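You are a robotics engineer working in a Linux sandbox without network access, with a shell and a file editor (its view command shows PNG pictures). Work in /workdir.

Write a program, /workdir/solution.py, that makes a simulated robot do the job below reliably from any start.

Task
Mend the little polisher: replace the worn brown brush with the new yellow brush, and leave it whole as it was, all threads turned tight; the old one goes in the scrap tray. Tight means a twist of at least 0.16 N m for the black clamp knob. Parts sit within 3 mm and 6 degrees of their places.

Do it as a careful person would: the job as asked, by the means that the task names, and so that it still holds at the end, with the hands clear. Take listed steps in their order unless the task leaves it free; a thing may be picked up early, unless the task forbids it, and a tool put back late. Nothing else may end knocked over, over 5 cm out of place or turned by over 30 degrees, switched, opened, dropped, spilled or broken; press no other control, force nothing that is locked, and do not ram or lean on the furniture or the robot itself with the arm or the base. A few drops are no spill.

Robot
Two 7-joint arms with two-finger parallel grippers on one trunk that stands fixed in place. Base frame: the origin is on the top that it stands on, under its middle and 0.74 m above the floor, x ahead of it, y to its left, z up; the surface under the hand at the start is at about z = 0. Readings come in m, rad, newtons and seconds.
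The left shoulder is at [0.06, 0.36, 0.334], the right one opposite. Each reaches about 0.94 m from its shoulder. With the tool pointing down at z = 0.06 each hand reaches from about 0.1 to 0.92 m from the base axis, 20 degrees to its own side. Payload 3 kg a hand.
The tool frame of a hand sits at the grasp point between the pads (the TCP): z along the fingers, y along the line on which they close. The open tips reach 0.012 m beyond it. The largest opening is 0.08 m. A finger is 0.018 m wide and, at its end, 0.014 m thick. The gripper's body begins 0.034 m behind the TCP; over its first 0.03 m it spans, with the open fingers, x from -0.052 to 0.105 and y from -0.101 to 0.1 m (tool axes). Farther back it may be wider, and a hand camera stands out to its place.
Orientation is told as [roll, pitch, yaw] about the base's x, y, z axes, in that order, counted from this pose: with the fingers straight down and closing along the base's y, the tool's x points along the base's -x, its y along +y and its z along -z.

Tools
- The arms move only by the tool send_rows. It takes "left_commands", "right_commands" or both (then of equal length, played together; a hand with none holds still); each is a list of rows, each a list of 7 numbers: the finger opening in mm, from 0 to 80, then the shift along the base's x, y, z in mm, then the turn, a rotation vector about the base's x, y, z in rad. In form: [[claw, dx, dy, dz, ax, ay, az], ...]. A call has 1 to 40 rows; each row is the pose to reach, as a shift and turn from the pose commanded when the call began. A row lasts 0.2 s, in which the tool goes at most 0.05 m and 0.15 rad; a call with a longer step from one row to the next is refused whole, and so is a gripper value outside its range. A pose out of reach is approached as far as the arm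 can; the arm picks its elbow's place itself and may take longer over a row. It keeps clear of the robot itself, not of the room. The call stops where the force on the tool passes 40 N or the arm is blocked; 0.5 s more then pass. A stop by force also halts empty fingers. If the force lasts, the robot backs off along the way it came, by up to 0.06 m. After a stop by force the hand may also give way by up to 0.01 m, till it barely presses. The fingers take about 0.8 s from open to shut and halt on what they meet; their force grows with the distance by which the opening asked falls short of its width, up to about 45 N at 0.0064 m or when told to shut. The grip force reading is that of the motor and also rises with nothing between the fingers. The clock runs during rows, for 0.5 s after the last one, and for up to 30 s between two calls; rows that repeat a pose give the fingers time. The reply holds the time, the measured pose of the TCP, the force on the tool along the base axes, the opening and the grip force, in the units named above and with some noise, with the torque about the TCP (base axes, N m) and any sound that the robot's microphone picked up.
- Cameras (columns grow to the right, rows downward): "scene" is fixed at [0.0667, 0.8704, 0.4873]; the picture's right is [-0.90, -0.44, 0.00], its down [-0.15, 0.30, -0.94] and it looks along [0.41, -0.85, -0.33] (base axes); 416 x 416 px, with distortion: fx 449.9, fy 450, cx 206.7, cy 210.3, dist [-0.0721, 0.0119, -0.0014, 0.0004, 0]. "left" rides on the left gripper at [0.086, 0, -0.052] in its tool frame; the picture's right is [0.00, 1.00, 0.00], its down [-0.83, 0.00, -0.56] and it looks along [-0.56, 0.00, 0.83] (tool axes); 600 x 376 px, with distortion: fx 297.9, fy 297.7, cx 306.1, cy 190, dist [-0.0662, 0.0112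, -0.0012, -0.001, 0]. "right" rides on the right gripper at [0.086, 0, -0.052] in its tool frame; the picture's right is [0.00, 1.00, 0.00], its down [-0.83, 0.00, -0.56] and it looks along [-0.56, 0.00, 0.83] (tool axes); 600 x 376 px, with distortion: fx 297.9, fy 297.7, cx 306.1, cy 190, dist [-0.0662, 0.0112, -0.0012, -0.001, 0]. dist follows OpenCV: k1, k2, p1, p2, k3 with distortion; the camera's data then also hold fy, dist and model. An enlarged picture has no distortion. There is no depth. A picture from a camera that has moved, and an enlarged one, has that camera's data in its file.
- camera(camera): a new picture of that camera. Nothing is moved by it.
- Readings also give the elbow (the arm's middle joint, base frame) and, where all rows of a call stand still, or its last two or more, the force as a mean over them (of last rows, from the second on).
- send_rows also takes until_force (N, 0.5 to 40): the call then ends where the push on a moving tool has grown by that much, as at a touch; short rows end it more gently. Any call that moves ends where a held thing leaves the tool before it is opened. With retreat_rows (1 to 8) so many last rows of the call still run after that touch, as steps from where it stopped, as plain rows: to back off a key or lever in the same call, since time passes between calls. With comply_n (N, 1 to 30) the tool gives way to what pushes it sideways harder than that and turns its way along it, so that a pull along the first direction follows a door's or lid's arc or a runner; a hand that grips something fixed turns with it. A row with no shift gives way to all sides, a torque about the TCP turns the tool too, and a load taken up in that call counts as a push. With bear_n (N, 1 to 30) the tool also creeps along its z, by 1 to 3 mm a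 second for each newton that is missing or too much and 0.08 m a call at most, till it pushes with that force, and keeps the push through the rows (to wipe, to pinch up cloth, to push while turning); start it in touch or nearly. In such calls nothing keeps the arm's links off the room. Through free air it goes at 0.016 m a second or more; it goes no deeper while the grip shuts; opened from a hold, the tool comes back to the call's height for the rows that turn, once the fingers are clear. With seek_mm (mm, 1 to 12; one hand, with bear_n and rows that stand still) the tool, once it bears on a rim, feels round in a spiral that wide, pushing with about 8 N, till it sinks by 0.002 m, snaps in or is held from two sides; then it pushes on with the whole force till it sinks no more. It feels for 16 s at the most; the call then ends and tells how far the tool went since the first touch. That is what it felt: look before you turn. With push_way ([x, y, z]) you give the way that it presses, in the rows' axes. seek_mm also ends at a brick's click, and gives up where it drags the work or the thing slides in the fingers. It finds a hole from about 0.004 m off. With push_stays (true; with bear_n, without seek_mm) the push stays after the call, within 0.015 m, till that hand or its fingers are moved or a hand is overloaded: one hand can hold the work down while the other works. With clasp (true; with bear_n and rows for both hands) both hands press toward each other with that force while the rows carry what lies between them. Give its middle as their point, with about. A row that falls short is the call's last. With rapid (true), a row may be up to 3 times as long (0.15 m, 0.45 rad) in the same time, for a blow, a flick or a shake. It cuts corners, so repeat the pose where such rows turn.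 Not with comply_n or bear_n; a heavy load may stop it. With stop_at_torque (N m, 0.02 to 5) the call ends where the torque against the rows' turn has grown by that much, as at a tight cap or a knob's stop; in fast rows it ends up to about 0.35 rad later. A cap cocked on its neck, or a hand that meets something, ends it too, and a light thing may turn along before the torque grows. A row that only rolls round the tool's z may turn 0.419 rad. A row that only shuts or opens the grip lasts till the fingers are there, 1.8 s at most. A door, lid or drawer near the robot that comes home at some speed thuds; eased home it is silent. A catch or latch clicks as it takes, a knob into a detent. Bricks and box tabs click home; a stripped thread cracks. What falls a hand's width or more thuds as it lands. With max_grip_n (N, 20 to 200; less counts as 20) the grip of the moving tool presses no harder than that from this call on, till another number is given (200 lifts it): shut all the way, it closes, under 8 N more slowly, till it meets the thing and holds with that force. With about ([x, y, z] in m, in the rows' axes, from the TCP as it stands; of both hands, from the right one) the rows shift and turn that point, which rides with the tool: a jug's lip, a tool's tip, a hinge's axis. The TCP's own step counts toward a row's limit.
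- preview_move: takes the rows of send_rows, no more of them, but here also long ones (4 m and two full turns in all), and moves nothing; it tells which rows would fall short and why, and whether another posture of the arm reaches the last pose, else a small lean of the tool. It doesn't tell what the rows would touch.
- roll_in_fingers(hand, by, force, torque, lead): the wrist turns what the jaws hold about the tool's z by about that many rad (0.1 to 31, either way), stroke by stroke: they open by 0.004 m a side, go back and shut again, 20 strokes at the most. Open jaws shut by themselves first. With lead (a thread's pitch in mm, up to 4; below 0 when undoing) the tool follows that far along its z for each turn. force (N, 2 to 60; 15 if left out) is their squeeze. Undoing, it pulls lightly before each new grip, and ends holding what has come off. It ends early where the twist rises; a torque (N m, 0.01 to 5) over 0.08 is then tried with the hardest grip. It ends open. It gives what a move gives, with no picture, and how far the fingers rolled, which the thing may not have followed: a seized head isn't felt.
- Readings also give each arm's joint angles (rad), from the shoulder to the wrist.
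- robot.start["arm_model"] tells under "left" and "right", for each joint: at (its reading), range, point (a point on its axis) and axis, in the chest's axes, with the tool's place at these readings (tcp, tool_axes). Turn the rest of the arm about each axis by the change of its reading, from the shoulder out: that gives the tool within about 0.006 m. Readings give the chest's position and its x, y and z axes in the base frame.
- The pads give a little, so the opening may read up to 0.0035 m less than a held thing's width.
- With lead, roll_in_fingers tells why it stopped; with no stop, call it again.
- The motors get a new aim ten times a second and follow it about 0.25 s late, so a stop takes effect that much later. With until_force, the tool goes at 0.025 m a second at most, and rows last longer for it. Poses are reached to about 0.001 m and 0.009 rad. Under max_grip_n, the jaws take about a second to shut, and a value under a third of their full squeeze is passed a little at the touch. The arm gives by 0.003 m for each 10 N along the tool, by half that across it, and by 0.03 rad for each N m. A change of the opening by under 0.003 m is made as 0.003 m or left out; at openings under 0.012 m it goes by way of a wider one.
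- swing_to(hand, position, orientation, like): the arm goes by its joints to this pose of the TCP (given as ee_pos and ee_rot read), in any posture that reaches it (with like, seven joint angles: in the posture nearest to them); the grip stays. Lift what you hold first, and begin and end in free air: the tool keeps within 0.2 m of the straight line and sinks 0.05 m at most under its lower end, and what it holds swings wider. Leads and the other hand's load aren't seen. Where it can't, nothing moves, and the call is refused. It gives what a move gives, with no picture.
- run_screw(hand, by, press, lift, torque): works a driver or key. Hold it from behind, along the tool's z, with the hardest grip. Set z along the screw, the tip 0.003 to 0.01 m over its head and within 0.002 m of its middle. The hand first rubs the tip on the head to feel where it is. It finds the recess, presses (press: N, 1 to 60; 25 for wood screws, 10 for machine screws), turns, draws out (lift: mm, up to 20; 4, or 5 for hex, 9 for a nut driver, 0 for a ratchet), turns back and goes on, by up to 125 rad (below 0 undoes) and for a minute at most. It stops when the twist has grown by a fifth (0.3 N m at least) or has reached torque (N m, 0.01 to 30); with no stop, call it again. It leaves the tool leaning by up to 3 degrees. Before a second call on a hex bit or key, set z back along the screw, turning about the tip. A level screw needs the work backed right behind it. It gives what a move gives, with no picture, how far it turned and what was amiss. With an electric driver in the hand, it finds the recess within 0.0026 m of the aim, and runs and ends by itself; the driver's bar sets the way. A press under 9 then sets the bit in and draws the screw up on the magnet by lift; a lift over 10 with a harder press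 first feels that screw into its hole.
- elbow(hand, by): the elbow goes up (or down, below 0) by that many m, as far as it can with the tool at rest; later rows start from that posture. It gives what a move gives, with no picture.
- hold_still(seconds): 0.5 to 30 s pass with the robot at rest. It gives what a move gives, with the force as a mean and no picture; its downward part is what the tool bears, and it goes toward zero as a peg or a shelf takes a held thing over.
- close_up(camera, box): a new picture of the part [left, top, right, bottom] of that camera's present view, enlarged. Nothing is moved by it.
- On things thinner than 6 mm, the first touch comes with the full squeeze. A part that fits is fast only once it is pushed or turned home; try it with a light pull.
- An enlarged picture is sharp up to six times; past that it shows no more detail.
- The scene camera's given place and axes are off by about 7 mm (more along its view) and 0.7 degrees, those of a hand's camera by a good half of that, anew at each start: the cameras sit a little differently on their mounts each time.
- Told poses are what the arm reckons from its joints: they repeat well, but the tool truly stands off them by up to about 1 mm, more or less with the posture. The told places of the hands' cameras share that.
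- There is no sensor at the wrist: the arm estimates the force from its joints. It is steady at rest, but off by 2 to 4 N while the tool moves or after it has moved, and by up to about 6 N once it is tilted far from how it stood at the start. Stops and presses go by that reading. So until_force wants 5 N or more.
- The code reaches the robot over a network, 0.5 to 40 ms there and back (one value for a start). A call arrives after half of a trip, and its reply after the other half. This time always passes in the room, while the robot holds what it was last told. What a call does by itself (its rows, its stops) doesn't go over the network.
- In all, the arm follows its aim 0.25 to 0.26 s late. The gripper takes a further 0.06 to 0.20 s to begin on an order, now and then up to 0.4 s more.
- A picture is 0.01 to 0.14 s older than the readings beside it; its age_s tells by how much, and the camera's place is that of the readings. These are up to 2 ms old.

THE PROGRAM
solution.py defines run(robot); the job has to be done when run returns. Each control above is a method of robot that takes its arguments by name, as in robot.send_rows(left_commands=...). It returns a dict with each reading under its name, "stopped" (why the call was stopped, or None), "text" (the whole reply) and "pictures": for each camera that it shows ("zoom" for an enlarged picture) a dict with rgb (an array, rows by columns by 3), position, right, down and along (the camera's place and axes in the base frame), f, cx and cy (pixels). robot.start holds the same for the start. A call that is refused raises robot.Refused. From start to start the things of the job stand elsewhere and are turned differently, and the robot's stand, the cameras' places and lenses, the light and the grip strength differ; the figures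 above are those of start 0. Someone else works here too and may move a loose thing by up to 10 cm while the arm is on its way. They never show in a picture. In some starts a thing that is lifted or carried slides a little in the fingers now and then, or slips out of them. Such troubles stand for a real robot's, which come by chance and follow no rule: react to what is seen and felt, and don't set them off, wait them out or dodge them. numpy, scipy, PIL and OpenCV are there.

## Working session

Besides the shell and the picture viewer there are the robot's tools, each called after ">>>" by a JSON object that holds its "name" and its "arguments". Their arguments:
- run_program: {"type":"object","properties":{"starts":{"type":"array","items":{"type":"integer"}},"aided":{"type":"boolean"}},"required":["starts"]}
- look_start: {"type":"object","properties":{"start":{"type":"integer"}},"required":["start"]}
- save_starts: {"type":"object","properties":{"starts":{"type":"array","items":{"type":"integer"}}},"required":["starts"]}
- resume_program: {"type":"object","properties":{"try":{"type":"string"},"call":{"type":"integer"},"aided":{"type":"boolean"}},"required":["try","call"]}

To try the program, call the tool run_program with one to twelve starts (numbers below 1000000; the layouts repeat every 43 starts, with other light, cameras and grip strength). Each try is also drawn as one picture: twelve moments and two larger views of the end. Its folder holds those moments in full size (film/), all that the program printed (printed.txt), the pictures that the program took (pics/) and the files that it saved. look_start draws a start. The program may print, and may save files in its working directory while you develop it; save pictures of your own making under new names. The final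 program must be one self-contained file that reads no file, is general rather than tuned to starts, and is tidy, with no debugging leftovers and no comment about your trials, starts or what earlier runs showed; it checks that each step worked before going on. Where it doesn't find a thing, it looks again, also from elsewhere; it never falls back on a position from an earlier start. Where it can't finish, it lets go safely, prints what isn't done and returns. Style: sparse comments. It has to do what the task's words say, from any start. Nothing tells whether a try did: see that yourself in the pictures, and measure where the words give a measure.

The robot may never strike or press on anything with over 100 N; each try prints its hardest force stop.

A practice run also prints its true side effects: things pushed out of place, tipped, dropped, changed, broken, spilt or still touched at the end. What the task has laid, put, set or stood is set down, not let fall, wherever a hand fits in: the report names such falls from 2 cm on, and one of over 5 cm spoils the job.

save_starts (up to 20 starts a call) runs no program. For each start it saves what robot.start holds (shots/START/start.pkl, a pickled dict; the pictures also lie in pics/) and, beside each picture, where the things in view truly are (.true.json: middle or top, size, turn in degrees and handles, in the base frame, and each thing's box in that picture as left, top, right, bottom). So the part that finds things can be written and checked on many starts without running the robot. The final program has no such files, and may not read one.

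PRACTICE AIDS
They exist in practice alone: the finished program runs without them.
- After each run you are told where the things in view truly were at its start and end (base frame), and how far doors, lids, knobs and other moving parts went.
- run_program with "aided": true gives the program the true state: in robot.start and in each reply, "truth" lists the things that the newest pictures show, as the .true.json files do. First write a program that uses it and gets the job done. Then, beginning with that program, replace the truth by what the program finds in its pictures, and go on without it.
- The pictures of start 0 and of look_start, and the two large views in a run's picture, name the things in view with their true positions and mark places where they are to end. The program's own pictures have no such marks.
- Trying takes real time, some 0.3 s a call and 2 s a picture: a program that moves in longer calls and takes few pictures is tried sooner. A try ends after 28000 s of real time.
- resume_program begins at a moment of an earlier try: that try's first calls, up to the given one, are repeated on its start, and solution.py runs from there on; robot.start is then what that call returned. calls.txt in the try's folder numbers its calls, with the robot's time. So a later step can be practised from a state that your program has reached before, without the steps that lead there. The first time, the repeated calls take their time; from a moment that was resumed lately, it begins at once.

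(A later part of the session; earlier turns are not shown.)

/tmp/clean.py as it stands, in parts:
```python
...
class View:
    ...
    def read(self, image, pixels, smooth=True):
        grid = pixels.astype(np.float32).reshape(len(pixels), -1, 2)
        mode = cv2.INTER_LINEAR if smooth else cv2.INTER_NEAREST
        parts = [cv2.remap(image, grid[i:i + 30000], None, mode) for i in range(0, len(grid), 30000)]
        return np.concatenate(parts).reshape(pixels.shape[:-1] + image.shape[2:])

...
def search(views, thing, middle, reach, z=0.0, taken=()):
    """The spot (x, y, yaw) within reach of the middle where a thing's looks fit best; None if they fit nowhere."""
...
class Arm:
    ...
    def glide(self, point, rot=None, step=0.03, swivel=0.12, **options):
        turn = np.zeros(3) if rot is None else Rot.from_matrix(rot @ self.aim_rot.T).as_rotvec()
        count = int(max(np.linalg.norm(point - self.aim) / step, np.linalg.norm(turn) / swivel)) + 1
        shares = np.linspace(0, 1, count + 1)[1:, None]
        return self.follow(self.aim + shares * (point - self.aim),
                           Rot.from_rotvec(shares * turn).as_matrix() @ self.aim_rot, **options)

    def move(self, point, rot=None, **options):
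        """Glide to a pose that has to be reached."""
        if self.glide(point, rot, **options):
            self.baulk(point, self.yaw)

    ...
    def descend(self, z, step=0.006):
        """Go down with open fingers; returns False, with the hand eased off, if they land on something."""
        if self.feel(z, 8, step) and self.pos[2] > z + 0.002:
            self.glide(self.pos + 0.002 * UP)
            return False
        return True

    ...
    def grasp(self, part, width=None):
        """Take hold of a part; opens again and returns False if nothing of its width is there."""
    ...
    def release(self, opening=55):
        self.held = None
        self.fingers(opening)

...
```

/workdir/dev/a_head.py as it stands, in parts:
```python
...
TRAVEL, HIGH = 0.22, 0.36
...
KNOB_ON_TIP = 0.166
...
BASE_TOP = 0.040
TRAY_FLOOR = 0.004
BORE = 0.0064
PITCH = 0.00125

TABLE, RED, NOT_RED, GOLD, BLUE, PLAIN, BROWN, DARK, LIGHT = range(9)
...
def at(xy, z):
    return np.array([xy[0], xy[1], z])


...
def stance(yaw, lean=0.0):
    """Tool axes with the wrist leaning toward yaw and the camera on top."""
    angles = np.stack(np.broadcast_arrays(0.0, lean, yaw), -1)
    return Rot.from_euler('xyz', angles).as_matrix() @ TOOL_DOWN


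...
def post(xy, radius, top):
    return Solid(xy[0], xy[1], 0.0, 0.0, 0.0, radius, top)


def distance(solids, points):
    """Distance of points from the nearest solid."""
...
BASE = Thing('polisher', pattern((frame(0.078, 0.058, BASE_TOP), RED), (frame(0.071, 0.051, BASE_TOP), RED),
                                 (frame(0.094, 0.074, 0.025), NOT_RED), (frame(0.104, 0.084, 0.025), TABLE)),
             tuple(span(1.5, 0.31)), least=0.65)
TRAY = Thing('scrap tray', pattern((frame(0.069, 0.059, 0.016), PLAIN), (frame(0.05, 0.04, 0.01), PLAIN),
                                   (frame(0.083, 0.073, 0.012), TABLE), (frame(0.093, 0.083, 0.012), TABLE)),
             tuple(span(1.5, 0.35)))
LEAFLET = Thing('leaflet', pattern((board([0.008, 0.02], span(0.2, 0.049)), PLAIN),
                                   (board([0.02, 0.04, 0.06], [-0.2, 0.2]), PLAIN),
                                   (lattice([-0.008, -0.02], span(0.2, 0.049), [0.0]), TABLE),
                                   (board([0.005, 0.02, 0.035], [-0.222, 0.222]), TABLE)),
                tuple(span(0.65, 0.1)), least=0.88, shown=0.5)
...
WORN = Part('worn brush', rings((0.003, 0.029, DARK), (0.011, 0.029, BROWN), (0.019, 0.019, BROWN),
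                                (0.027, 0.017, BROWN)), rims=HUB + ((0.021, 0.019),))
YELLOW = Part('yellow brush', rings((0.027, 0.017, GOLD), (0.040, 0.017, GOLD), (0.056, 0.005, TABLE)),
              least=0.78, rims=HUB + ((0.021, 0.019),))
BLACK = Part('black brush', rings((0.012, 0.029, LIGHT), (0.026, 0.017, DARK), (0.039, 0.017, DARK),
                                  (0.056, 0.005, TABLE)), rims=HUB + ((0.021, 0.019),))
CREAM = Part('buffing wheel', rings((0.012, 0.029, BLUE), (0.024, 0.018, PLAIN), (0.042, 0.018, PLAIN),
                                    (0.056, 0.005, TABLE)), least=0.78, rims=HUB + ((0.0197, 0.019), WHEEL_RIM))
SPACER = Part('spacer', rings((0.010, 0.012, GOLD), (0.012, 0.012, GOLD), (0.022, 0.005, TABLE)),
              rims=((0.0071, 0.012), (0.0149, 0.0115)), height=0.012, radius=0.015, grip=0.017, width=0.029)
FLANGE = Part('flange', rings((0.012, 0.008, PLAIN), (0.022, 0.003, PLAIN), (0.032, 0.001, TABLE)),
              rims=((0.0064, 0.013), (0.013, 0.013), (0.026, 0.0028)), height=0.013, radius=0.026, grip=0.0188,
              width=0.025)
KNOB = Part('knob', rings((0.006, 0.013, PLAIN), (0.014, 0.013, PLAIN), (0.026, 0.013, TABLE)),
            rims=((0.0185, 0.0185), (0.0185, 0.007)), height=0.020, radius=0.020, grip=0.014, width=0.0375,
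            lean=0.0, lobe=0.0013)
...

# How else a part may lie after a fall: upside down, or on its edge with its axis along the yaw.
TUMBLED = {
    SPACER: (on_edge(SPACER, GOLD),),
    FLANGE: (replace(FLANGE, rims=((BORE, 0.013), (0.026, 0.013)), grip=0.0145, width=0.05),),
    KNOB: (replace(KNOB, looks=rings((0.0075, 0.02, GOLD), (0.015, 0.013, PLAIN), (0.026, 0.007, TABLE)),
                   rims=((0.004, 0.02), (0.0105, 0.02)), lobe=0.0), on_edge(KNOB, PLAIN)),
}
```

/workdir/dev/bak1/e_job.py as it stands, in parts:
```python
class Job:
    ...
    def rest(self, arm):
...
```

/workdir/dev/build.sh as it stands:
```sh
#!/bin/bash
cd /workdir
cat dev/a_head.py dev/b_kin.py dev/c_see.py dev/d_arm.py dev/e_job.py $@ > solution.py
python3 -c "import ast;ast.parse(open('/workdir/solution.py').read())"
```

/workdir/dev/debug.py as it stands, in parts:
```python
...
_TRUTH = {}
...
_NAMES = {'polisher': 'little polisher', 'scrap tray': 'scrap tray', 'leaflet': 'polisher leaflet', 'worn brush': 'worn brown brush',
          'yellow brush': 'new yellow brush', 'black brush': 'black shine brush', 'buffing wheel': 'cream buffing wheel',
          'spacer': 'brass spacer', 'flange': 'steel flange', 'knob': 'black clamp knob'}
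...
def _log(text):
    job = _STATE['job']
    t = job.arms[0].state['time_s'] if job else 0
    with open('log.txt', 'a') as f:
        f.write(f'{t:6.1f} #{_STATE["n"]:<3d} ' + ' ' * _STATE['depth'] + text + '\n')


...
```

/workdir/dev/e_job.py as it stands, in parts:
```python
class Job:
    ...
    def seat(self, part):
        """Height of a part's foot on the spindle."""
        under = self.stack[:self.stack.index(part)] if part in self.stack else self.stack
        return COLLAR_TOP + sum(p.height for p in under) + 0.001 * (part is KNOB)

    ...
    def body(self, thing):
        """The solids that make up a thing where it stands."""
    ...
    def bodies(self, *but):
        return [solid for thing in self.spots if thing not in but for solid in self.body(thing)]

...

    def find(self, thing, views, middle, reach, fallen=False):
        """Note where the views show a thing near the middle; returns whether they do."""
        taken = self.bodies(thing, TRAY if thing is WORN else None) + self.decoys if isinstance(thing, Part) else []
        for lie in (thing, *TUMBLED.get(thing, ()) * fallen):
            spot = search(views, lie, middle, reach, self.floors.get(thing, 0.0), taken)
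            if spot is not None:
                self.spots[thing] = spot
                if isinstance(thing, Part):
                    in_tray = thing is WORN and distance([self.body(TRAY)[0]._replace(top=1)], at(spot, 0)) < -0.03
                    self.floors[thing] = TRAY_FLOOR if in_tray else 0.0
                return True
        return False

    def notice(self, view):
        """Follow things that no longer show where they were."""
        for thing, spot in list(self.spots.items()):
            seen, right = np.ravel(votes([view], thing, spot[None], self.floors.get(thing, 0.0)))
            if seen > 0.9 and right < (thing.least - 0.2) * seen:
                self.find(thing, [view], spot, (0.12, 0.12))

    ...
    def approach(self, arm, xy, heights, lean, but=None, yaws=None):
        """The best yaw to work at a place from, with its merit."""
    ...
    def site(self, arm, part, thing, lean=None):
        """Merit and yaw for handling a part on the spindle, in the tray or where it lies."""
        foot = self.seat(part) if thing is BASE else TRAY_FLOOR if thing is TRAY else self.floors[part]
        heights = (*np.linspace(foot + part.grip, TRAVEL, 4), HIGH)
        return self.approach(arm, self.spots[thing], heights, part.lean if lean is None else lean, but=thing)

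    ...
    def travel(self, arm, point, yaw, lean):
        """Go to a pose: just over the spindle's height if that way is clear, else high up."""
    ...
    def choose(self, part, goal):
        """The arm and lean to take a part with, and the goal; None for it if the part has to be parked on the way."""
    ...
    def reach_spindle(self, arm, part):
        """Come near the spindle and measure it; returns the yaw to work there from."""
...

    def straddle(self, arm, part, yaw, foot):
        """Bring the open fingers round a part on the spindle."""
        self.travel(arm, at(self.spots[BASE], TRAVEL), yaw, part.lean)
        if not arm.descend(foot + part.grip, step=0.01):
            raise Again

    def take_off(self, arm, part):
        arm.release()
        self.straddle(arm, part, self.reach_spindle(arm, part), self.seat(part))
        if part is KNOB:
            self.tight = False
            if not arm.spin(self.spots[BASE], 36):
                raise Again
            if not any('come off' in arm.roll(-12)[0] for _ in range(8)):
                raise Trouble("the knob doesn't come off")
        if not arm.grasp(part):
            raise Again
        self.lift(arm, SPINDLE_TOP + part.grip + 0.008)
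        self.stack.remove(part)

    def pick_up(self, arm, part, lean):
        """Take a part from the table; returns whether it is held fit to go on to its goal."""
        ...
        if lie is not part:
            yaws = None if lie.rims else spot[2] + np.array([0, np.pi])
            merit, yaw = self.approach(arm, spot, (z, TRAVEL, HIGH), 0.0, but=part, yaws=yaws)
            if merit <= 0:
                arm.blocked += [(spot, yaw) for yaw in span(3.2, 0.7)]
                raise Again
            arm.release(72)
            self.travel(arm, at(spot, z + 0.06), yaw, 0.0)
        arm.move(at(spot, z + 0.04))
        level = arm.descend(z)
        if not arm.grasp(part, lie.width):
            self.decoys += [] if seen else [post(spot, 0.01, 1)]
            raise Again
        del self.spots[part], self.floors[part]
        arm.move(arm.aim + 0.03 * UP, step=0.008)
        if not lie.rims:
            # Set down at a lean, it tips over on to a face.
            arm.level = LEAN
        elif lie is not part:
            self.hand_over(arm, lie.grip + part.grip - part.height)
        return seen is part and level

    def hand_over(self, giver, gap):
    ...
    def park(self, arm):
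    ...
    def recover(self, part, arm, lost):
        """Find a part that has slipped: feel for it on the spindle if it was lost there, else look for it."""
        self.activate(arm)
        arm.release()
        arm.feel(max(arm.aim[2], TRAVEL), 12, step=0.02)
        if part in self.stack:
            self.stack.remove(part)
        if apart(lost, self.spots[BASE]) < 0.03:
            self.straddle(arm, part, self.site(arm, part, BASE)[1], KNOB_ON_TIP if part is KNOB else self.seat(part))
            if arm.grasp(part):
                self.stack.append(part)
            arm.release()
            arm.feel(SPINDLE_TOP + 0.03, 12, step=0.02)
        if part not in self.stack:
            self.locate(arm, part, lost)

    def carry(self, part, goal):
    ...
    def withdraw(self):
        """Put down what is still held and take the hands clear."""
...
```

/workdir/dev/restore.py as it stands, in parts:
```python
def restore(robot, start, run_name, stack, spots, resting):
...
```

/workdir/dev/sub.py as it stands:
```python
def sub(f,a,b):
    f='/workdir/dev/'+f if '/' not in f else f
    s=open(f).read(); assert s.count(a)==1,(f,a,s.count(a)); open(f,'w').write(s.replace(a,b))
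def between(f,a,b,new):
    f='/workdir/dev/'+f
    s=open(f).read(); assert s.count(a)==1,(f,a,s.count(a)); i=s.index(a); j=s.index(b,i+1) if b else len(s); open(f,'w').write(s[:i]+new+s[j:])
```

```bash
cd /workdir && grep -n "DROP\|LANDED\|bring(\|!!\|hand_over\|measure_part" runs/025_start6/log.txt | cut -c1-190 | head -90
```

```text
1: 337.2 #0   bring(yellow brush,polisher)
8: 350.4 #8     measure_part(view2,yellow brush) -> None spot=[ 0.1968,-0.3223, 0.    ] err_mm=[-29.2  75.7] cpu 0.1
10: 356.0 #12   !! pick_up raised Again  line 1117
15: 358.6 #14   !! pick_up raised Again  line 1099
21: 363.0 #18    measure_part(view5,yellow brush) -> yellow brush spot=[ 0.2258,-0.3977, 0.    ] err_mm=[-0.2  0.3] cpu 0.0
24: 368.7 #22   !! pick_up raised Slip <<run_path>.Arm object at 0x7f15901da0d0> line 557
27: 376.7 #25   LANDED yellow brush [0.226, -0.396, 0.015] tilt 0
33: 379.9 #29    measure_part(view8,yellow brush) -> yellow brush spot=[ 0.2263,-0.3963, 0.    ] err_mm=[ 0.3 -0.3] cpu 0.0
41: 392.5 #37       DROP yellow brush from [ 0.3464,-0.0456, 0.22  ]
42: 392.5 #37      !! travel raised Slip <<run_path>.Arm object at 0x7f15901da0d0> line 1524
43: 392.5 #37     !! lookout raised Slip <<run_path>.Arm object at 0x7f15901da0d0> line 1524
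44: 392.5 #37    !! reach_spindle raised Slip <<run_path>.Arm object at 0x7f15901da0d0> line 1524
45: 392.5 #37   !! put_on raised Slip <<run_path>.Arm object at 0x7f15901da0d0> line 1524
49: 394.5 #40   LANDED yellow brush [0.335, -0.029, 0.026] tilt 16
57: 399.4 #44    measure_part(view12,yellow brush) -> yellow brush spot=[ 0.3375,-0.0271, 0.    ] err_mm=[2.5 1.9] cpu 0.1
67: 410.0 #50     !! travel raised Slip <<run_path>.Arm object at 0x7f15901da0d0> line 557
68: 410.0 #50    !! set_down raised Slip <<run_path>.Arm object at 0x7f15901da0d0> line 557
69: 410.0 #50   !! park raised Slip <<run_path>.Arm object at 0x7f15901da0d0> line 557
72: 412.0 #53   LANDED yellow brush [0.209, -0.241, 0.015] tilt 0
78: 418.6 #57    measure_part(view15,yellow brush) -> yellow brush spot=[ 0.2089,-0.2411, 0.    ] err_mm=[-0.1 -0.1] cpu 0.0
93: 446.4 #72  bring(spacer,polisher)
99: 454.9 #77    measure_part(view20,spacer) -> spacer spot=[0.3999,0.1992,0.    ] err_mm=[-0.1 -0.8] cpu 0.0
107: 465.8 #85       DROP spacer from [0.3973,0.1946,0.22  ]
108: 465.8 #85      !! travel raised Slip <<run_path>.Arm object at 0x7f15901da0d0> line 1524
109: 465.8 #85     !! lookout raised Slip <<run_path>.Arm object at 0x7f15901da0d0> line 1524
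110: 465.8 #85    !! reach_spindle raised Slip <<run_path>.Arm object at 0x7f15901da0d0> line 1524
111: 465.8 #85   !! put_on raised Slip <<run_path>.Arm object at 0x7f15901da0d0> line 1524
114: 467.6 #88   LANDED spacer [0.398, 0.193, 0.006] tilt 0
120: 471.0 #92    measure_part(view24,spacer) -> spacer spot=[0.397 ,0.1927,0.    ] err_mm=[-1.  -0.3] cpu 0.0
128: 479.7 #99       DROP spacer from [0.397 ,0.1927,0.1527]
129: 479.7 #99      !! travel raised Slip <<run_path>.Arm object at 0x7f15901da0d0> line 1524
130: 479.7 #99     !! lookout raised Slip <<run_path>.Arm object at 0x7f15901da0d0> line 1524
131: 479.7 #99    !! reach_spindle raised Slip <<run_path>.Arm object at 0x7f15901da0d0> line 1524
132: 479.7 #99   !! put_on raised Slip <<run_path>.Arm object at 0x7f15901da0d0> line 1524
135: 481.7 #102  LANDED spacer [0.388, 0.189, 0.006] tilt 0
142: 485.3 #106   measure_part(view28,spacer) -> spacer spot=[0.3868,0.1889,0.    ] err_mm=[-1.2 -0.1] cpu 0.0
150: 494.9 #113      DROP spacer from [0.384 ,0.1836,0.22  ]
151: 494.9 #113     !! travel raised Slip <<run_path>.Arm object at 0x7f15901da0d0> line 1524
152: 494.9 #113    !! lookout raised Slip <<run_path>.Arm object at 0x7f15901da0d0> line 1524
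153: 494.9 #113   !! reach_spindle raised Slip <<run_path>.Arm object at 0x7f15901da0d0> line 1524
154: 494.9 #113  !! put_on raised Slip <<run_path>.Arm object at 0x7f15901da0d0> line 1524
157: 496.7 #116  LANDED spacer [0.383, 0.187, 0.006] tilt 0
163: 500.1 #120   measure_part(view32,spacer) -> spacer spot=[0.3827,0.1871,0.    ] err_mm=[-0.3  0.1] cpu 0.0
179: 527.4 #135 bring(black brush,polisher)
185: 536.5 #140   measure_part(view37,black brush) -> black brush spot=[0.2992,0.3234,0.    ] err_mm=[ 0.2 -0.6] cpu 0.0
193: 546.4 #147      DROP black brush from [0.3044,0.2806,0.22  ]
194: 546.4 #147     !! travel raised Slip <<run_path>.Arm object at 0x7f15901da0d0> line 1524
195: 546.4 #147    !! lookout raised Slip <<run_path>.Arm object at 0x7f15901da0d0> line 1524
196: 546.4 #147   !! reach_spindle raised Slip <<run_path>.Arm object at 0x7f15901da0d0> line 1524
197: 546.4 #147  !! put_on raised Slip <<run_path>.Arm object at 0x7f15901da0d0> line 1524
200: 548.4 #150  LANDED black brush [0.303, 0.282, 0.015] tilt 0
207: 551.8 #154   measure_part(view41,black brush) -> black brush spot=[0.3022,0.2816,0.    ] err_mm=[-0.8 -0.4] cpu 0.0
215: 562.8 #161      DROP black brush from [0.2952,0.0573,0.22  ]
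216: 562.8 #161     !! travel raised Slip <<run_path>.Arm object at 0x7f15901da0d0> line 1524
217: 562.8 #161    !! lookout raised Slip <<run_path>.Arm object at 0x7f15901da0d0> line 1524
218: 562.8 #161   !! reach_spindle raised Slip <<run_path>.Arm object at 0x7f15901da0d0> line 1524
219: 562.8 #161  !! put_on raised Slip <<run_path>.Arm object at 0x7f15901da0d0> line 1524
246: 607.4 #185  !! recover raised Trouble can't find the black brush line 872
247: 607.4 #185  LANDED black brush [0.296, 0.063, 0.037] tilt 0
248: 607.4 #185 !! bring raised Trouble can't find the black brush line 872
251: 613.2 #188 bring(buffing wheel,polisher)
257: 626.7 #194   measure_part(view53,buffing wheel) -> buffing wheel spot=[0.0984,0.0981,0.    ] err_mm=[-0.6  0.1] cpu 0.1
265: 635.1 #201      DROP buffing wheel from [0.0984,0.0981,0.2095]
266: 635.1 #201     !! travel raised Slip <<run_path>.Arm object at 0x7f15901da0d0> line 1524
267: 635.1 #201    !! lookout raised Slip <<run_path>.Arm object at 0x7f15901da0d0> line 1524
268: 635.1 #201   !! reach_spindle raised Slip <<run_path>.Arm object at 0x7f15901da0d0> line 1524
269: 635.1 #201  !! put_on raised Slip <<run_path>.Arm object at 0x7f15901da0d0> line 1524
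272: 636.9 #204  LANDED buffing wheel [0.101, 0.099, 0.015] tilt 0
278: 640.2 #208   measure_part(view57,buffing wheel) -> buffing wheel spot=[0.1   ,0.0989,0.    ] err_mm=[-1.  -0.1] cpu 0.1
285: 648.6 #215      DROP buffing wheel from [0.1   ,0.0989,0.0743]
286: 648.6 #215     !! travel raised Slip <<run_path>.Arm object at 0x7f15901da0d0> line 1524
287: 648.6 #215    !! lookout raised Slip <<run_path>.Arm object at 0x7f15901da0d0> line 1524
288: 648.6 #215   !! reach_spindle raised Slip <<run_path>.Arm object at 0x7f15901da0d0> line 1524
289: 648.6 #215  !! put_on raised Slip <<run_path>.Arm object at 0x7f15901da0d0> line 1524
292: 653.4 #218  LANDED buffing wheel [0.1, 0.099, 0.015] tilt 0
299: 656.6 #222   measure_part(view61,buffing wheel) -> buffing wheel spot=[0.0997,0.0989,0.    ] err_mm=[-0.3 -0.1] cpu 0.1
315: 679.1 #236 bring(flange,polisher)
323: 695.9 #244   measure_part(view66,flange) -> flange spot=[0.3999,0.0993,0.    ] err_mm=[-0.1  0.3] cpu 0.1
331: 704.8 #251      DROP flange from [0.3999,0.0993,0.1878]
332: 704.8 #251     !! travel raised Slip <<run_path>.Arm object at 0x7f158fa8d160> line 1524
333: 704.8 #251    !! lookout raised Slip <<run_path>.Arm object at 0x7f158fa8d160> line 1524
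334: 704.8 #251   !! reach_spindle raised Slip <<run_path>.Arm object at 0x7f158fa8d160> line 1524
335: 704.8 #251  !! put_on raised Slip <<run_path>.Arm object at 0x7f158fa8d160> line 1524
338: 706.6 #254  LANDED flange [0.401, 0.1, 0.007] tilt 0
345: 709.9 #258   measure_part(view70,flange) -> flange spot=[0.4007,0.1001,0.    ] err_mm=[-0.3  0.1] cpu 0.1
353: 718.9 #265      DROP flange from [0.3985,0.0923,0.22  ]
354: 718.9 #265     !! travel raised Slip <<run_path>.Arm object at 0x7f158fa8d160> line 1524
355: 718.9 #265    !! lookout raised Slip <<run_path>.Arm object at 0x7f158fa8d160> line 1524
356: 718.9 #265   !! reach_spindle raised Slip <<run_path>.Arm object at 0x7f158fa8d160> line 1524
357: 718.9 #265  !! put_on raised Slip <<run_path>.Arm object at 0x7f158fa8d160> line 1524
```

View /workdir/runs/025_start6/film.png

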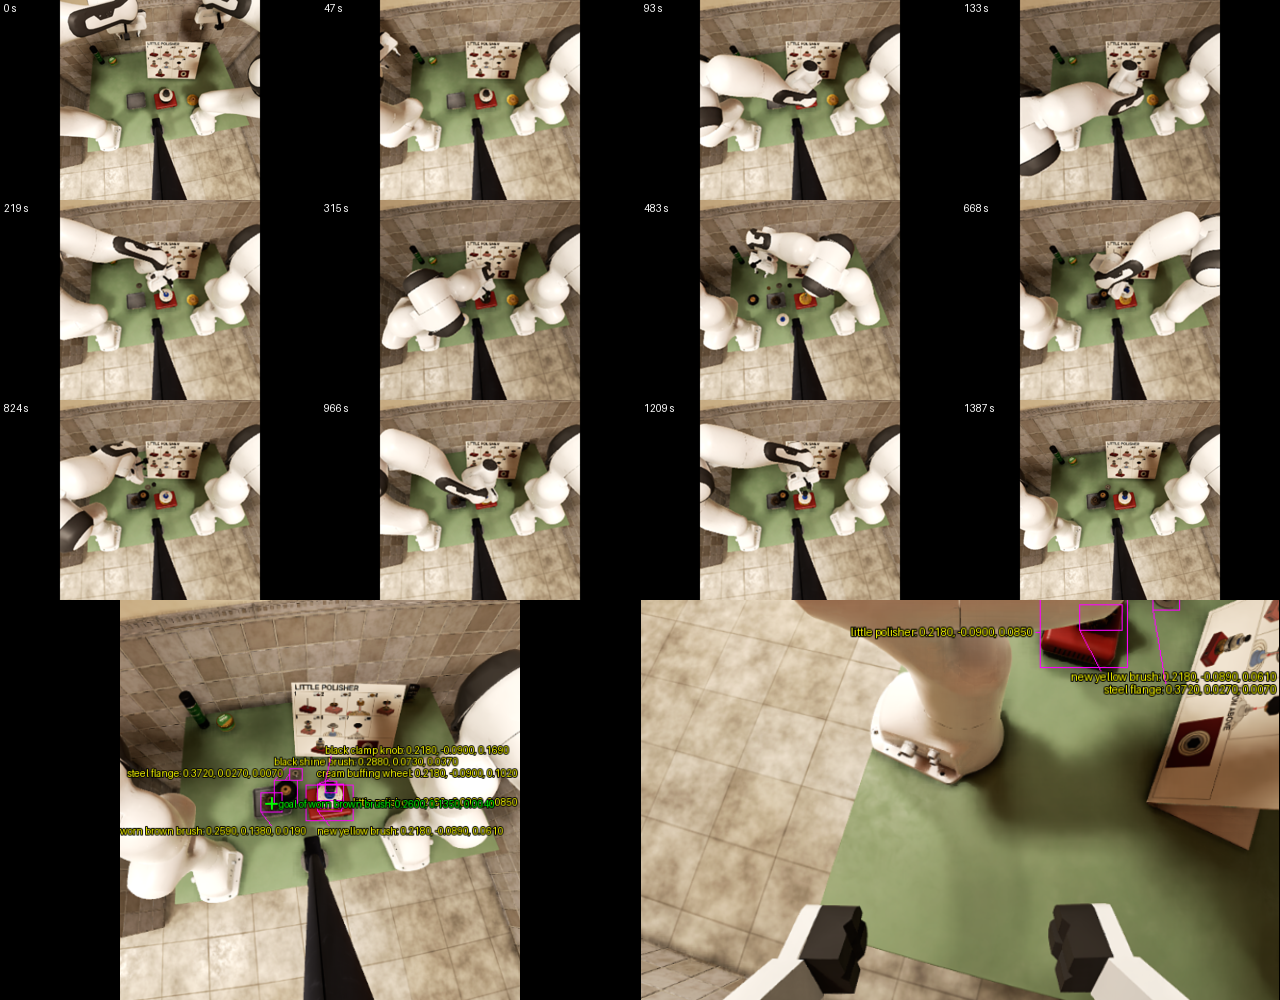

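```bash
cd /workdir && sed -n '357,440p' runs/025_start6/log.txt | grep -v "!! travel\|!! lookout\|!! reach_sp\|  fit(" | cut -c1-170 | head -70; cat /tmp/fake12.txt | cut -c1-200
```

```text
 718.9 #265  !! put_on raised Slip <<run_path>.Arm object at 0x7f158fa8d160> line 1524
 718.9 #265  recover(flange,left,[0.3795,0.0394,0.2206])
 720.7 #268   find(flange,(view72),[0.3795,0.0394,0.2206],(0.1300,0.1300)) -> True spot=[0.4005,0.1   ,0.    ] err_mm=[-0.5  0. ] cpu 0.0
 720.7 #268  LANDED flange [0.401, 0.1, 0.007] tilt 0
 720.7 #268  choose(flange,polisher) -> (left,0.7854,polisher) cpu 0.1
 720.7 #268  pick_up(left,flange,0.7854)
 720.7 #268   travel(left,[0.4005,0.1   ,0.22  ],0.8481,0.7854)
 722.4 #270   find(flange,(view73),[0.4005,0.1   ,0.    ],(0.1300,0.1300)) -> True spot=[0.4007,0.1001,0.    ] err_mm=[-0.3  0.1] cpu 0.0
 724.4 #272     [off aim [-0.4339,-0.2971,-0.9   ] 0.005]
 724.4 #272   measure_part(view74,flange) -> flange spot=[0.4007,0.0998,0.    ] err_mm=[-0.3 -0.2] cpu 0.1
 728.7 #275   grasp(left,flange,0.0250) -> True cpu 0.0
 730.0 #276  pick_up -> True
 730.0 #276  put_on(left,flange)
 730.0 #276   reach_spindle(left,flange)
 730.0 #276    lookout(left,[ 0.2241,-0.098 , 0.116 ],0.0280,0.4233,0.7854)
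 730.0 #277     travel(left,[ 0.3244,-0.0529, 0.22  ],0.4233,0.7854)
 733.8 #279        [sound thud]
 733.8 #279      DROP flange from [0.3792,0.0392,0.22  ]
 733.8 #279  !! put_on raised Slip <<run_path>.Arm object at 0x7f158fa8d160> line 1524
 733.8 #279  recover(flange,left,[ 0.3438,-0.025 , 0.2193])
 735.6 #282   find(flange,(view76),[ 0.3438,-0.025 , 0.2193],(0.1300,0.1300)) -> True spot=[0.3714,0.0274,0.    ] err_mm=[-0.6  0.4] cpu 0.0
 735.6 #282   find(knob,(view76),[0.374,0.   ,0.   ],(0.1200,0.1200)) -> True spot=[ 0.3853,-0.0284, 0.    ] err_mm=[ 1.3 -0.4] cpu 0.0
 735.6 #282  LANDED flange [0.372, 0.027, 0.007] tilt 0
 735.6 #282  choose(flange,polisher) -> (left,0.7854,polisher) cpu 0.1
 735.6 #282  pick_up(left,flange,0.7854)
 735.6 #282   travel(left,[0.3714,0.0274,0.22  ],1.5818,0.7854)
 739.5 #284   find(flange,(view77),[0.3714,0.0274,0.    ],(0.1300,0.1300)) -> True spot=[0.3713,0.0265,0.    ] err_mm=[-0.7 -0.5] cpu 0.0
 741.5 #286   measure_part(view78,flange) -> flange spot=[0.3725,0.0268,0.    ] err_mm=[ 0.5 -0.2] cpu 0.1
 744.1 #288     [send_rows left pos=[0.3724,0.0258,0.0379] F=[-1.9,-0.7, 0.5] w=0.0546 stop=stopped in row 5 (left hand): the force on the tool changed by as much]
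 747.4 #291   grasp(left,flange,0.0250) -> False cpu 0.0
 747.4 #291  !! pick_up raised Again  line 1117
 747.4 #291  choose(flange,polisher) -> (left,0.7854,polisher) cpu 0.1
 747.4 #291  pick_up(left,flange,0.7854)
 748.7 #292   travel(left,[0.3725,0.0268,0.22  ],1.5828,0.7854)
 751.4 #294   find(flange,(view79),[0.3725,0.0268,0.    ],(0.1300,0.1300)) -> True spot=[0.3717,0.0264,0.    ] err_mm=[-0.3 -0.6] cpu 0.0
 753.5 #296   measure_part(view80,flange) -> flange spot=[0.3724,0.0266,0.    ] err_mm=[ 0.4 -0.4] cpu 0.1
 756.0 #298     [send_rows left pos=[0.3731,0.0258,0.0378] F=[-3.3,-1.2,-2.5] w=0.0546 stop=stopped in row 5 (left hand): the force on the tool changed by as much]
 759.4 #301   grasp(left,flange,0.0250) -> False cpu 0.0
 759.4 #301  !! pick_up raised Again  line 1117
 759.4 #301  choose(flange,polisher) -> (left,0.7854,polisher) cpu 0.1
 759.4 #301  pick_up(left,flange,0.7854)
 760.6 #302   travel(left,[0.3724,0.0266,0.22  ],1.5821,0.7854)
 763.3 #304   find(flange,(view81),[0.3724,0.0266,0.    ],(0.1300,0.1300)) -> True spot=[0.3722,0.0264,0.    ] err_mm=[ 0.2 -0.6] cpu 0.0
 765.4 #306   measure_part(view82,flange) -> flange spot=[0.3723,0.0267,0.    ] err_mm=[ 0.3 -0.3] cpu 0.1
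 767.9 #308     [send_rows left pos=[0.3722,0.026 ,0.0371] F=[-2.4,-0.3, 0.4] w=0.0546 stop=stopped in row 5 (left hand): the force on the tool changed by as much]
 771.3 #311   grasp(left,flange,0.0250) -> False cpu 0.0
 771.3 #311  !! pick_up raised Again  line 1117
 771.3 #311  choose(flange,polisher) -> (left,0.7854,polisher) cpu 0.1
 771.3 #311  pick_up(left,flange,0.7854)
 772.5 #312   travel(left,[0.3723,0.0267,0.22  ],1.5823,0.7854)
 775.3 #314   find(flange,(view83),[0.3723,0.0267,0.    ],(0.1300,0.1300)) -> True spot=[0.3719,0.0262,0.    ] err_mm=[-0.1 -0.8] cpu 0.0
 777.5 #316   measure_part(view84,flange) -> flange spot=[0.3725,0.0268,0.    ] err_mm=[ 0.5 -0.2] cpu 0.1
 780.1 #318     [send_rows left pos=[0.3734,0.0263,0.0372] F=[-3.4,-0.8,-3. ] w=0.0546 stop=stopped in row 6 (left hand): the force on the tool changed by as much]
 783.5 #321   grasp(left,flange,0.0250) -> False cpu 0.0
 783.5 #321  !! pick_up raised Again  line 1117
 783.5 #321  choose(flange,polisher) -> (left,0.7854,polisher) cpu 0.1
 783.5 #321  pick_up(left,flange,0.7854)
 784.7 #322   travel(left,[0.3725,0.0268,0.22  ],1.5826,0.7854)
 787.5 #324   find(flange,(view85),[0.3725,0.0268,0.    ],(0.1300,0.1300)) -> True spot=[0.3717,0.0262,0.    ] err_mm=[-0.3 -0.8] cpu 0.0
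 789.6 #326   measure_part(view86,flange) -> flange spot=[0.3724,0.0268,0.    ] err_mm=[ 0.4 -0.2] cpu 0.1
 792.3 #328     [send_rows left pos=[0.3722,0.0265,0.0374] F=[-1.4,-0.1,-2.1] w=0.0546 stop=stopped in row 5 (left hand): the force on the tool changed by as much]
 795.6 #331   grasp(left,flange,0.0250) -> False cpu 0.0
 795.6 #331  !! pick_up raised Again  line 1117
 795.6 #331  choose(flange,polisher) -> (left,0.7854,polisher) cpu 0.1
 795.6 #331  pick_up(left,flange,0.7854)
 796.7 #332   travel(left,[0.3724,0.0268,0.22  ],1.5825,0.7854)
 799.5 #334   find(flange,(view87),[0.3724,0.0268,0.    ],(0.1300,0.1300)) -> True spot=[0.3718,0.0266,0.    ] err_mm=[-0.2 -0.4] cpu 0.0
30 0 ok | relay spacer [0.3 0. ] lean 0.4 1
10 1 ok | relay flange [ 0.47 -0.11] lean 0.0 1
13 1 ok | relay spacer [0.21 0.03] lean 0.0 1
14 1 ok | relay spacer [0.3  0.07] lean 0.4 1
30 1 ok | relay spacer [0.3 0. ] lean 0.4 ; relay spacer [0.24 0.01] lean 0.0 2
31 1 ok | relay spacer [ 0.39 -0.07] lean 0.0 1
34 1 ok | relay flange [0.34 0.21] lean 0.0 1
35 1 ok | relay spacer [ 0.22 -0.12] lean 0.0 1
10 2 ok | relay knob [ 0.09 -0.13] lean 0.8 1
30 2 ok | relay spacer [0.3 0. ] lean 0.4 ; relay spacer [0.25 0.02] lean 0.0 2
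39 2 ok | relay spacer [0.41 0.09] lean 0.0 1
42 2 ok | relay yellow brush [ 0.07 -0.14] lean 0.4 1
{'rows': 126173, 'rest': 336, 'ok': 129, 'swing': 153}
```

```bash
cd /workdir && for f in runs/0*/log.txt; do grep -H -B3 -A0 "left the too" $f | grep -v "^--" | grep "left the too" | sed 's#runs/##; s#/log.txt##' | cut -c1-130; done | head -40; echo; grep -H "recover(" runs/0*/log.txt | grep -v "^runs/025\|^runs/019\|^runs/020" | sed 's#runs/##; s#/log.txt##' | cut -c1-130; ls runs
```

```text
015_start9: 511.1 #174        [send_rows left pos=[ 0.4749,-0.2001, 0.2062] F=[1.2,0.7,1.2] w=0.0200 stop=stopped in row 7 (left h
016_start3: 347.9 #93        [send_rows left pos=[ 0.1564,-0.1522, 0.2403] F=[-1.5, 0. ,-1.5] w=0.0208 stop=stopped in row 6 (left
016_start3: 508.2 #164      [send_rows left pos=[ 0.1426,-0.1653, 0.1071] F=[-2. , 1.5,-3.6] w=0.0208 stop=stopped in row 3 (left 
021_start102: 282.6 #157       [send_rows left pos=[0.4248,0.2252,0.0735] F=[-0.8,-2.2,-1.5] w=0.0210 stop=stopped in row 5 (left 
021_start3: 463.4 #258     [send_rows right pos=[0.2251,0.2254,0.0638] F=[-2.3,-0.5,-0.8] w=0.0212 stop=stopped in row 4 (right ha
021_start9: 208.5 #130       [send_rows left pos=[ 0.3316,-0.0231, 0.2203] F=[-1.8, 1.8,-0.3] w=0.0163 stop=stopped in row 5 (left
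021_start9: 260.3 #158      [send_rows left pos=[ 0.3302,-0.0212, 0.2121] F=[-1.2, 1.4, 0.5] w=0.0215 stop=stopped in row 7 (left 
021_start9: 495.4 #276     [send_rows right pos=[ 0.4488,-0.2763, 0.0636] F=[-1.2, 2.2,-1.4] w=0.0215 stop=stopped in row 4 (right
023_start101: 674.9 #352     [send_rows left pos=[0.4039,0.2293,0.0561] F=[-0.7, 1.7,-2.2] w=0.0209 stop=stopped in row 2 (left ha
023_start101:1024.1 #542       [send_rows left pos=[0.2776,0.1423,0.38  ] F=[1.5,1.5,0.2] w=0.0214 stop=stopped in row 17 (left ha
023_start101:1091.2 #581       [send_rows left pos=[0.2665,0.1281,0.3804] F=[0.9,2.4,0.1] w=0.0214 stop=stopped in row 17 (left ha
023_start101:1285.4 #685       [send_rows left pos=[0.4006,0.1752,0.0837] F=[-0.7, 1.4,-0.3] w=0.0214 stop=stopped in row 22 (left
023_start108: 256.7 #149       [send_rows left pos=[0.2801,0.216 ,0.22  ] F=[ 0.4,-3. , 1.8] w=0.0213 stop=stopped in row 20 (left
024_start101: 557.8 #307        [send_rows right pos=[ 0.2742,-0.3002, 0.1664] F=[-0.2, 1.3, 0.9] w=0.0211 stop=stopped in row 5 (
025_start6: 368.7 #22      [send_rows right pos=[ 0.2253,-0.3976, 0.0639] F=[-0.1,-0.5,-0.7] w=0.0211 stop=stopped in row 4 (right
025_start6: 410.0 #50        [send_rows right pos=[ 0.3018,-0.2721, 0.2201] F=[-0.4, 2.6,-0.5] w=0.0211 stop=stopped in row 19 (ri

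015_start9: 511.1 #174  recover(left,spacer)
016_start3: 347.9 #93   recover(left,buffing wheel)
016_start3: 508.2 #164  recover(left,worn brush)
021_start102: 282.6 #157  recover(black brush,left,[0.4248,0.2252,0.0735])
021_start3: 463.4 #258  recover(black brush,right,[0.2251,0.2254,0.0638])
021_start9: 208.5 #130  recover(flange,left,[ 0.3316,-0.0231, 0.2203])
021_start9: 260.3 #158  recover(buffing wheel,left,[ 0.3302,-0.0212, 0.2121])
021_start9: 495.4 #276  recover(black brush,right,[ 0.4488,-0.2763, 0.0636])
023_start101: 674.9 #352  recover(worn brush,left,[0.4039,0.2293,0.0561])
023_start101:1024.1 #542  recover(worn brush,left,[0.2776,0.1423,0.38  ])
023_start101:1091.2 #581  recover(worn brush,left,[0.2665,0.1281,0.3804])
023_start108: 256.7 #149  recover(buffing wheel,left,[0.2801,0.216 ,0.22  ])
024_start101: 557.8 #307  recover(buffing wheel,right,[ 0.2742,-0.3002, 0.1664])
002_start1
005_start0
006_start0
007_start0
008_start0
009_start0
010_start0
011_start0
012_start0
012_start10
012_start25
012_start3
012_start33
012_start37
012_start38
012_start4
012_start42
012_start6
013_start0
014_start0
015_start9
016_start0
016_start20
016_start3
016_start37
016_start42
016_start6
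017_start37
018_start37
018_start42
018_start6
019_start6
020_start6
021_start101
021_start102
021_start103
021_start104
021_start105
021_start107
021_start3
021_start9
022_start101
023_start101
023_start107
023_start108
023_start109
023_start110
023_start112
024_start101
024_start110
025_start6
```

```bash
cd /workdir && python3 - <<'E'
exec(open('/workdir/dev/sub.py').read())
sub('a_head.py',"TRAY_FLOOR = 0.004\n","TRAY_FLOOR = 0.004\n# About how high a wheel lies that has fallen on the tray, the polisher or another part.\nPERCH = 0.02\n")
sub('a_head.py',"# How else a part may lie after",'''def without_table(part):
    points, bits = part.looks
    return replace(part, looks=(points[bits != 1 << TABLE], bits[bits != 1 << TABLE]), least=0.85)


PERCHED = {part: without_table(part) for part in (WORN, YELLOW, BLACK, CREAM)}

# How else a part may lie after''')
between('e_job.py',"    def find(self, thing","    def notice(",'''    def find(self, thing, views, middle, reach, fallen=False):
        """Note where the views show a thing near the middle; returns whether they do."""
        taken = self.bodies(thing, TRAY if thing is WORN else None) + self.decoys if isinstance(thing, Part) else []
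        lies = [(lie, 0.0, taken) for lie in (thing, *TUMBLED.get(thing, ()) * fallen)]
        if fallen and thing in PERCHED:
            hubs = [post(self.spots[part], 0.02, 1) for part in self.floors if part is not thing]
            lies.append((PERCHED[thing], PERCH, hubs + [solid for solid in taken if solid.top > BASE_TOP]))
        for lie, floor, taken in lies:
            spot = search(views, lie, middle, reach, floor, taken)
            if spot is not None:
                self.spots[thing] = spot
                if isinstance(thing, Part):
                    inset = -distance([self.body(TRAY)[0]._replace(top=1)], at(spot, 0)) if thing is WORN else 0
                    self.floors[thing] = TRAY_FLOOR if inset > 0.045 else floor
                return True
        return False

''')
between('e_job.py',"    def straddle(","        if part is KNOB:\n            self.tight = False",'''    def straddle(self, arm, part, yaw, foot):
        """Bring the open fingers round a part on the spindle; returns False if they land on something."""
        self.travel(arm, at(self.spots[BASE], TRAVEL), yaw, part.lean)
        return arm.descend(foot + part.grip, step=0.01)

    def take_off(self, arm, part):
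        arm.release()
        if not self.straddle(arm, part, self.reach_spindle(arm, part), self.seat(part)):
            raise Again
''')
sub('e_job.py','''        arm.move(at(spot, z + 0.04))
        level = arm.descend(z)
        if not arm.grasp(part, lie.width):
            self.decoys += [] if seen else [post(spot, 0.01, 1)]
            raise Again
''','''        arm.move(at(spot, z + (0.03 if seen else 0.06)))
        level = arm.descend(lie.grip if floor == PERCH else z)
        if not arm.grasp(part, lie.width):
            if not level:
                arm.blocked.append((spot, arm.yaw))
            elif not seen:
                self.decoys.append(post(spot, 0.01, 1))
            raise Again
''')
sub('e_job.py',"        return seen is part and level\n","        return seen is part and level and floor != PERCH\n")
sub('e_job.py','''            self.straddle(arm, part, self.site(arm, part, BASE)[1], KNOB_ON_TIP if part is KNOB else self.seat(part))
            if arm.grasp(part):
''','''            yaw, foot = self.site(arm, part, BASE)[1], KNOB_ON_TIP if part is KNOB else self.seat(part)
            if any(self.straddle(arm, part, yaw, foot) for _ in range(2)) and arm.grasp(part):
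''')
E
sed -i 's/arm.move(at(spot, z + (0.03 if seen else 0.06)))/arm.move(at(spot, z + (0.04 if seen else 0.06)))/' dev/e_job.py
cat > dev/x4.py <<'E'


def drop_at(job, part, point, yaw=None, tilt=0.0):
    """Fetch a part and let it fall at a point, then recover."""
    for _ in range(5):
        try:
            arm, lean, _e = job.choose(part, None)
            job.pick_up(arm, part, lean)
            break
        except Again:
            continue
        except Slip as e:
            job.recover(part, e.args[0], e.args[0].pos)
    point = np.array(point, float)
    m, y = job.approach(arm, point, [point[2], HIGH], arm.level)
    job.travel(arm, point, y, arm.level)
    arm.glide(point, stance(y, arm.level + tilt))
    arm.release(arm.opening + 16)
    arm.glide(arm.aim, settle=3)
    _log(f'DROP {part.name} from {point}')
    try:
        job.decoys = []
        job.recover(part, arm, arm.pos)
    finally:
        t = _TRUTH.get(_NAMES[part.name])
        _log(f'LANDED {part.name} {t["centre"]} tilt {t["tilt"]} floor {job.floors.get(part)}')
    for a in job.arms:
        a.blocked.clear()
    for _ in range(8):
        try:
            if any(a.held for a in job.arms):
                job.park([a for a in job.arms if a.held][0])
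                break
            job.carry(part, None)
        except Again:
            continue
        except Slip as e:
            job.recover(part, e.args[0], e.args[0].pos)
    t = _TRUTH.get(_NAMES[part.name])
    _log(f'PARKED {part.name} {t["centre"]} tilt {t["tilt"]}')


def _run(robot):
    job = restore(robot, 6, '018_start6', [], {BASE: (0.224, -0.098, -1.55), TRAY: (0.26, 0.135, 1.57), LEAFLET: (0.424, -0.19, -0.17),
        YELLOW: (0.226, -0.398, 0), SPACER: (0.4, 0.2, 0), BLACK: (0.299, 0.324, 0), CREAM: (0.099, 0.098, 0), FLANGE: (0.4, 0.099, 0),
        KNOB: (0.374, 0, 0), WORN: (0.259, 0.138, 0)}, ('right',))
    for part, point, *rest in CASES:
        try:
            drop_at(job, part, point, tilt=rest[0] if rest else 0.0)
        except (Trouble, KeyError) as e:
            _log(f'TROUBLE {part.name} {point} {e!r}')
            print('TROUBLE', part.name, point, e)
            job.withdraw()
    job.withdraw()
E
cat > /tmp/seed.py <<'E'
CASES = [(BLACK, (0.295, 0.065, 0.22)), (BLACK, (0.27, 0.165, 0.22)), (CREAM, (0.26, 0.235, 0.22)), (CREAM, (0.23, 0.12, 0.22)), (YELLOW, (0.224, -0.19, 0.22)),
         (YELLOW, (0.285, -0.098, 0.22)), (CREAM, (0.224, -0.03, 0.22)), (WORN, (0.26, 0.19, 0.22)), (BLACK, (0.224, -0.075, 0.22)), (YELLOW, (0.24, -0.105, 0.22))]
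E
dev/build.sh dev/debug.py dev/restore.py /tmp/seed.py dev/x4.py
```

```text
(no output)
```

>>> {"name": "resume_program", "arguments": {"try": "018_start6", "call": 193, "aided": true}}

```text
start 6: the program ran to its end; ended at 1433 s after 642 calls; force stops 0; side effects: sp worn was dropped, not set down; sp mud was dropped, not set down; sp soft was dropped, not set down; picture: runs/026_start6/film.png
truly, at the start (base frame, m): little polisher middle [0.224, -0.098, 0.085], turned -89.0 degrees; new yellow brush middle [0.196, -0.321, 0.015], turned 80.0 degrees; black shine brush middle [0.224, -0.098, 0.102], turned -89.0 degrees; cream buffing wheel middle [0.224, -0.098, 0.131], turned -89.0 degrees; steel flange middle [0.224, -0.098, 0.152], turned -89.0 degrees; black clamp knob middle [0.224, -0.098, 0.169], turned -89.0 degrees; worn brown brush middle [0.224, -0.098, 0.061], turned -89.0 degrees; scrap tray top [0.26, 0.135, 0.004], turned -90.0 degrees; polisher leaflet middle [0.519, -0.207, 0.133], turned -100.0 degrees
truly, at the end (base frame, m): 
TROUBLE buffing wheel (0.224, -0.03, 0.22) neither arm can reach the buffing wheel
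calls 642 pics 110 time 1432.6 cpu 25
```

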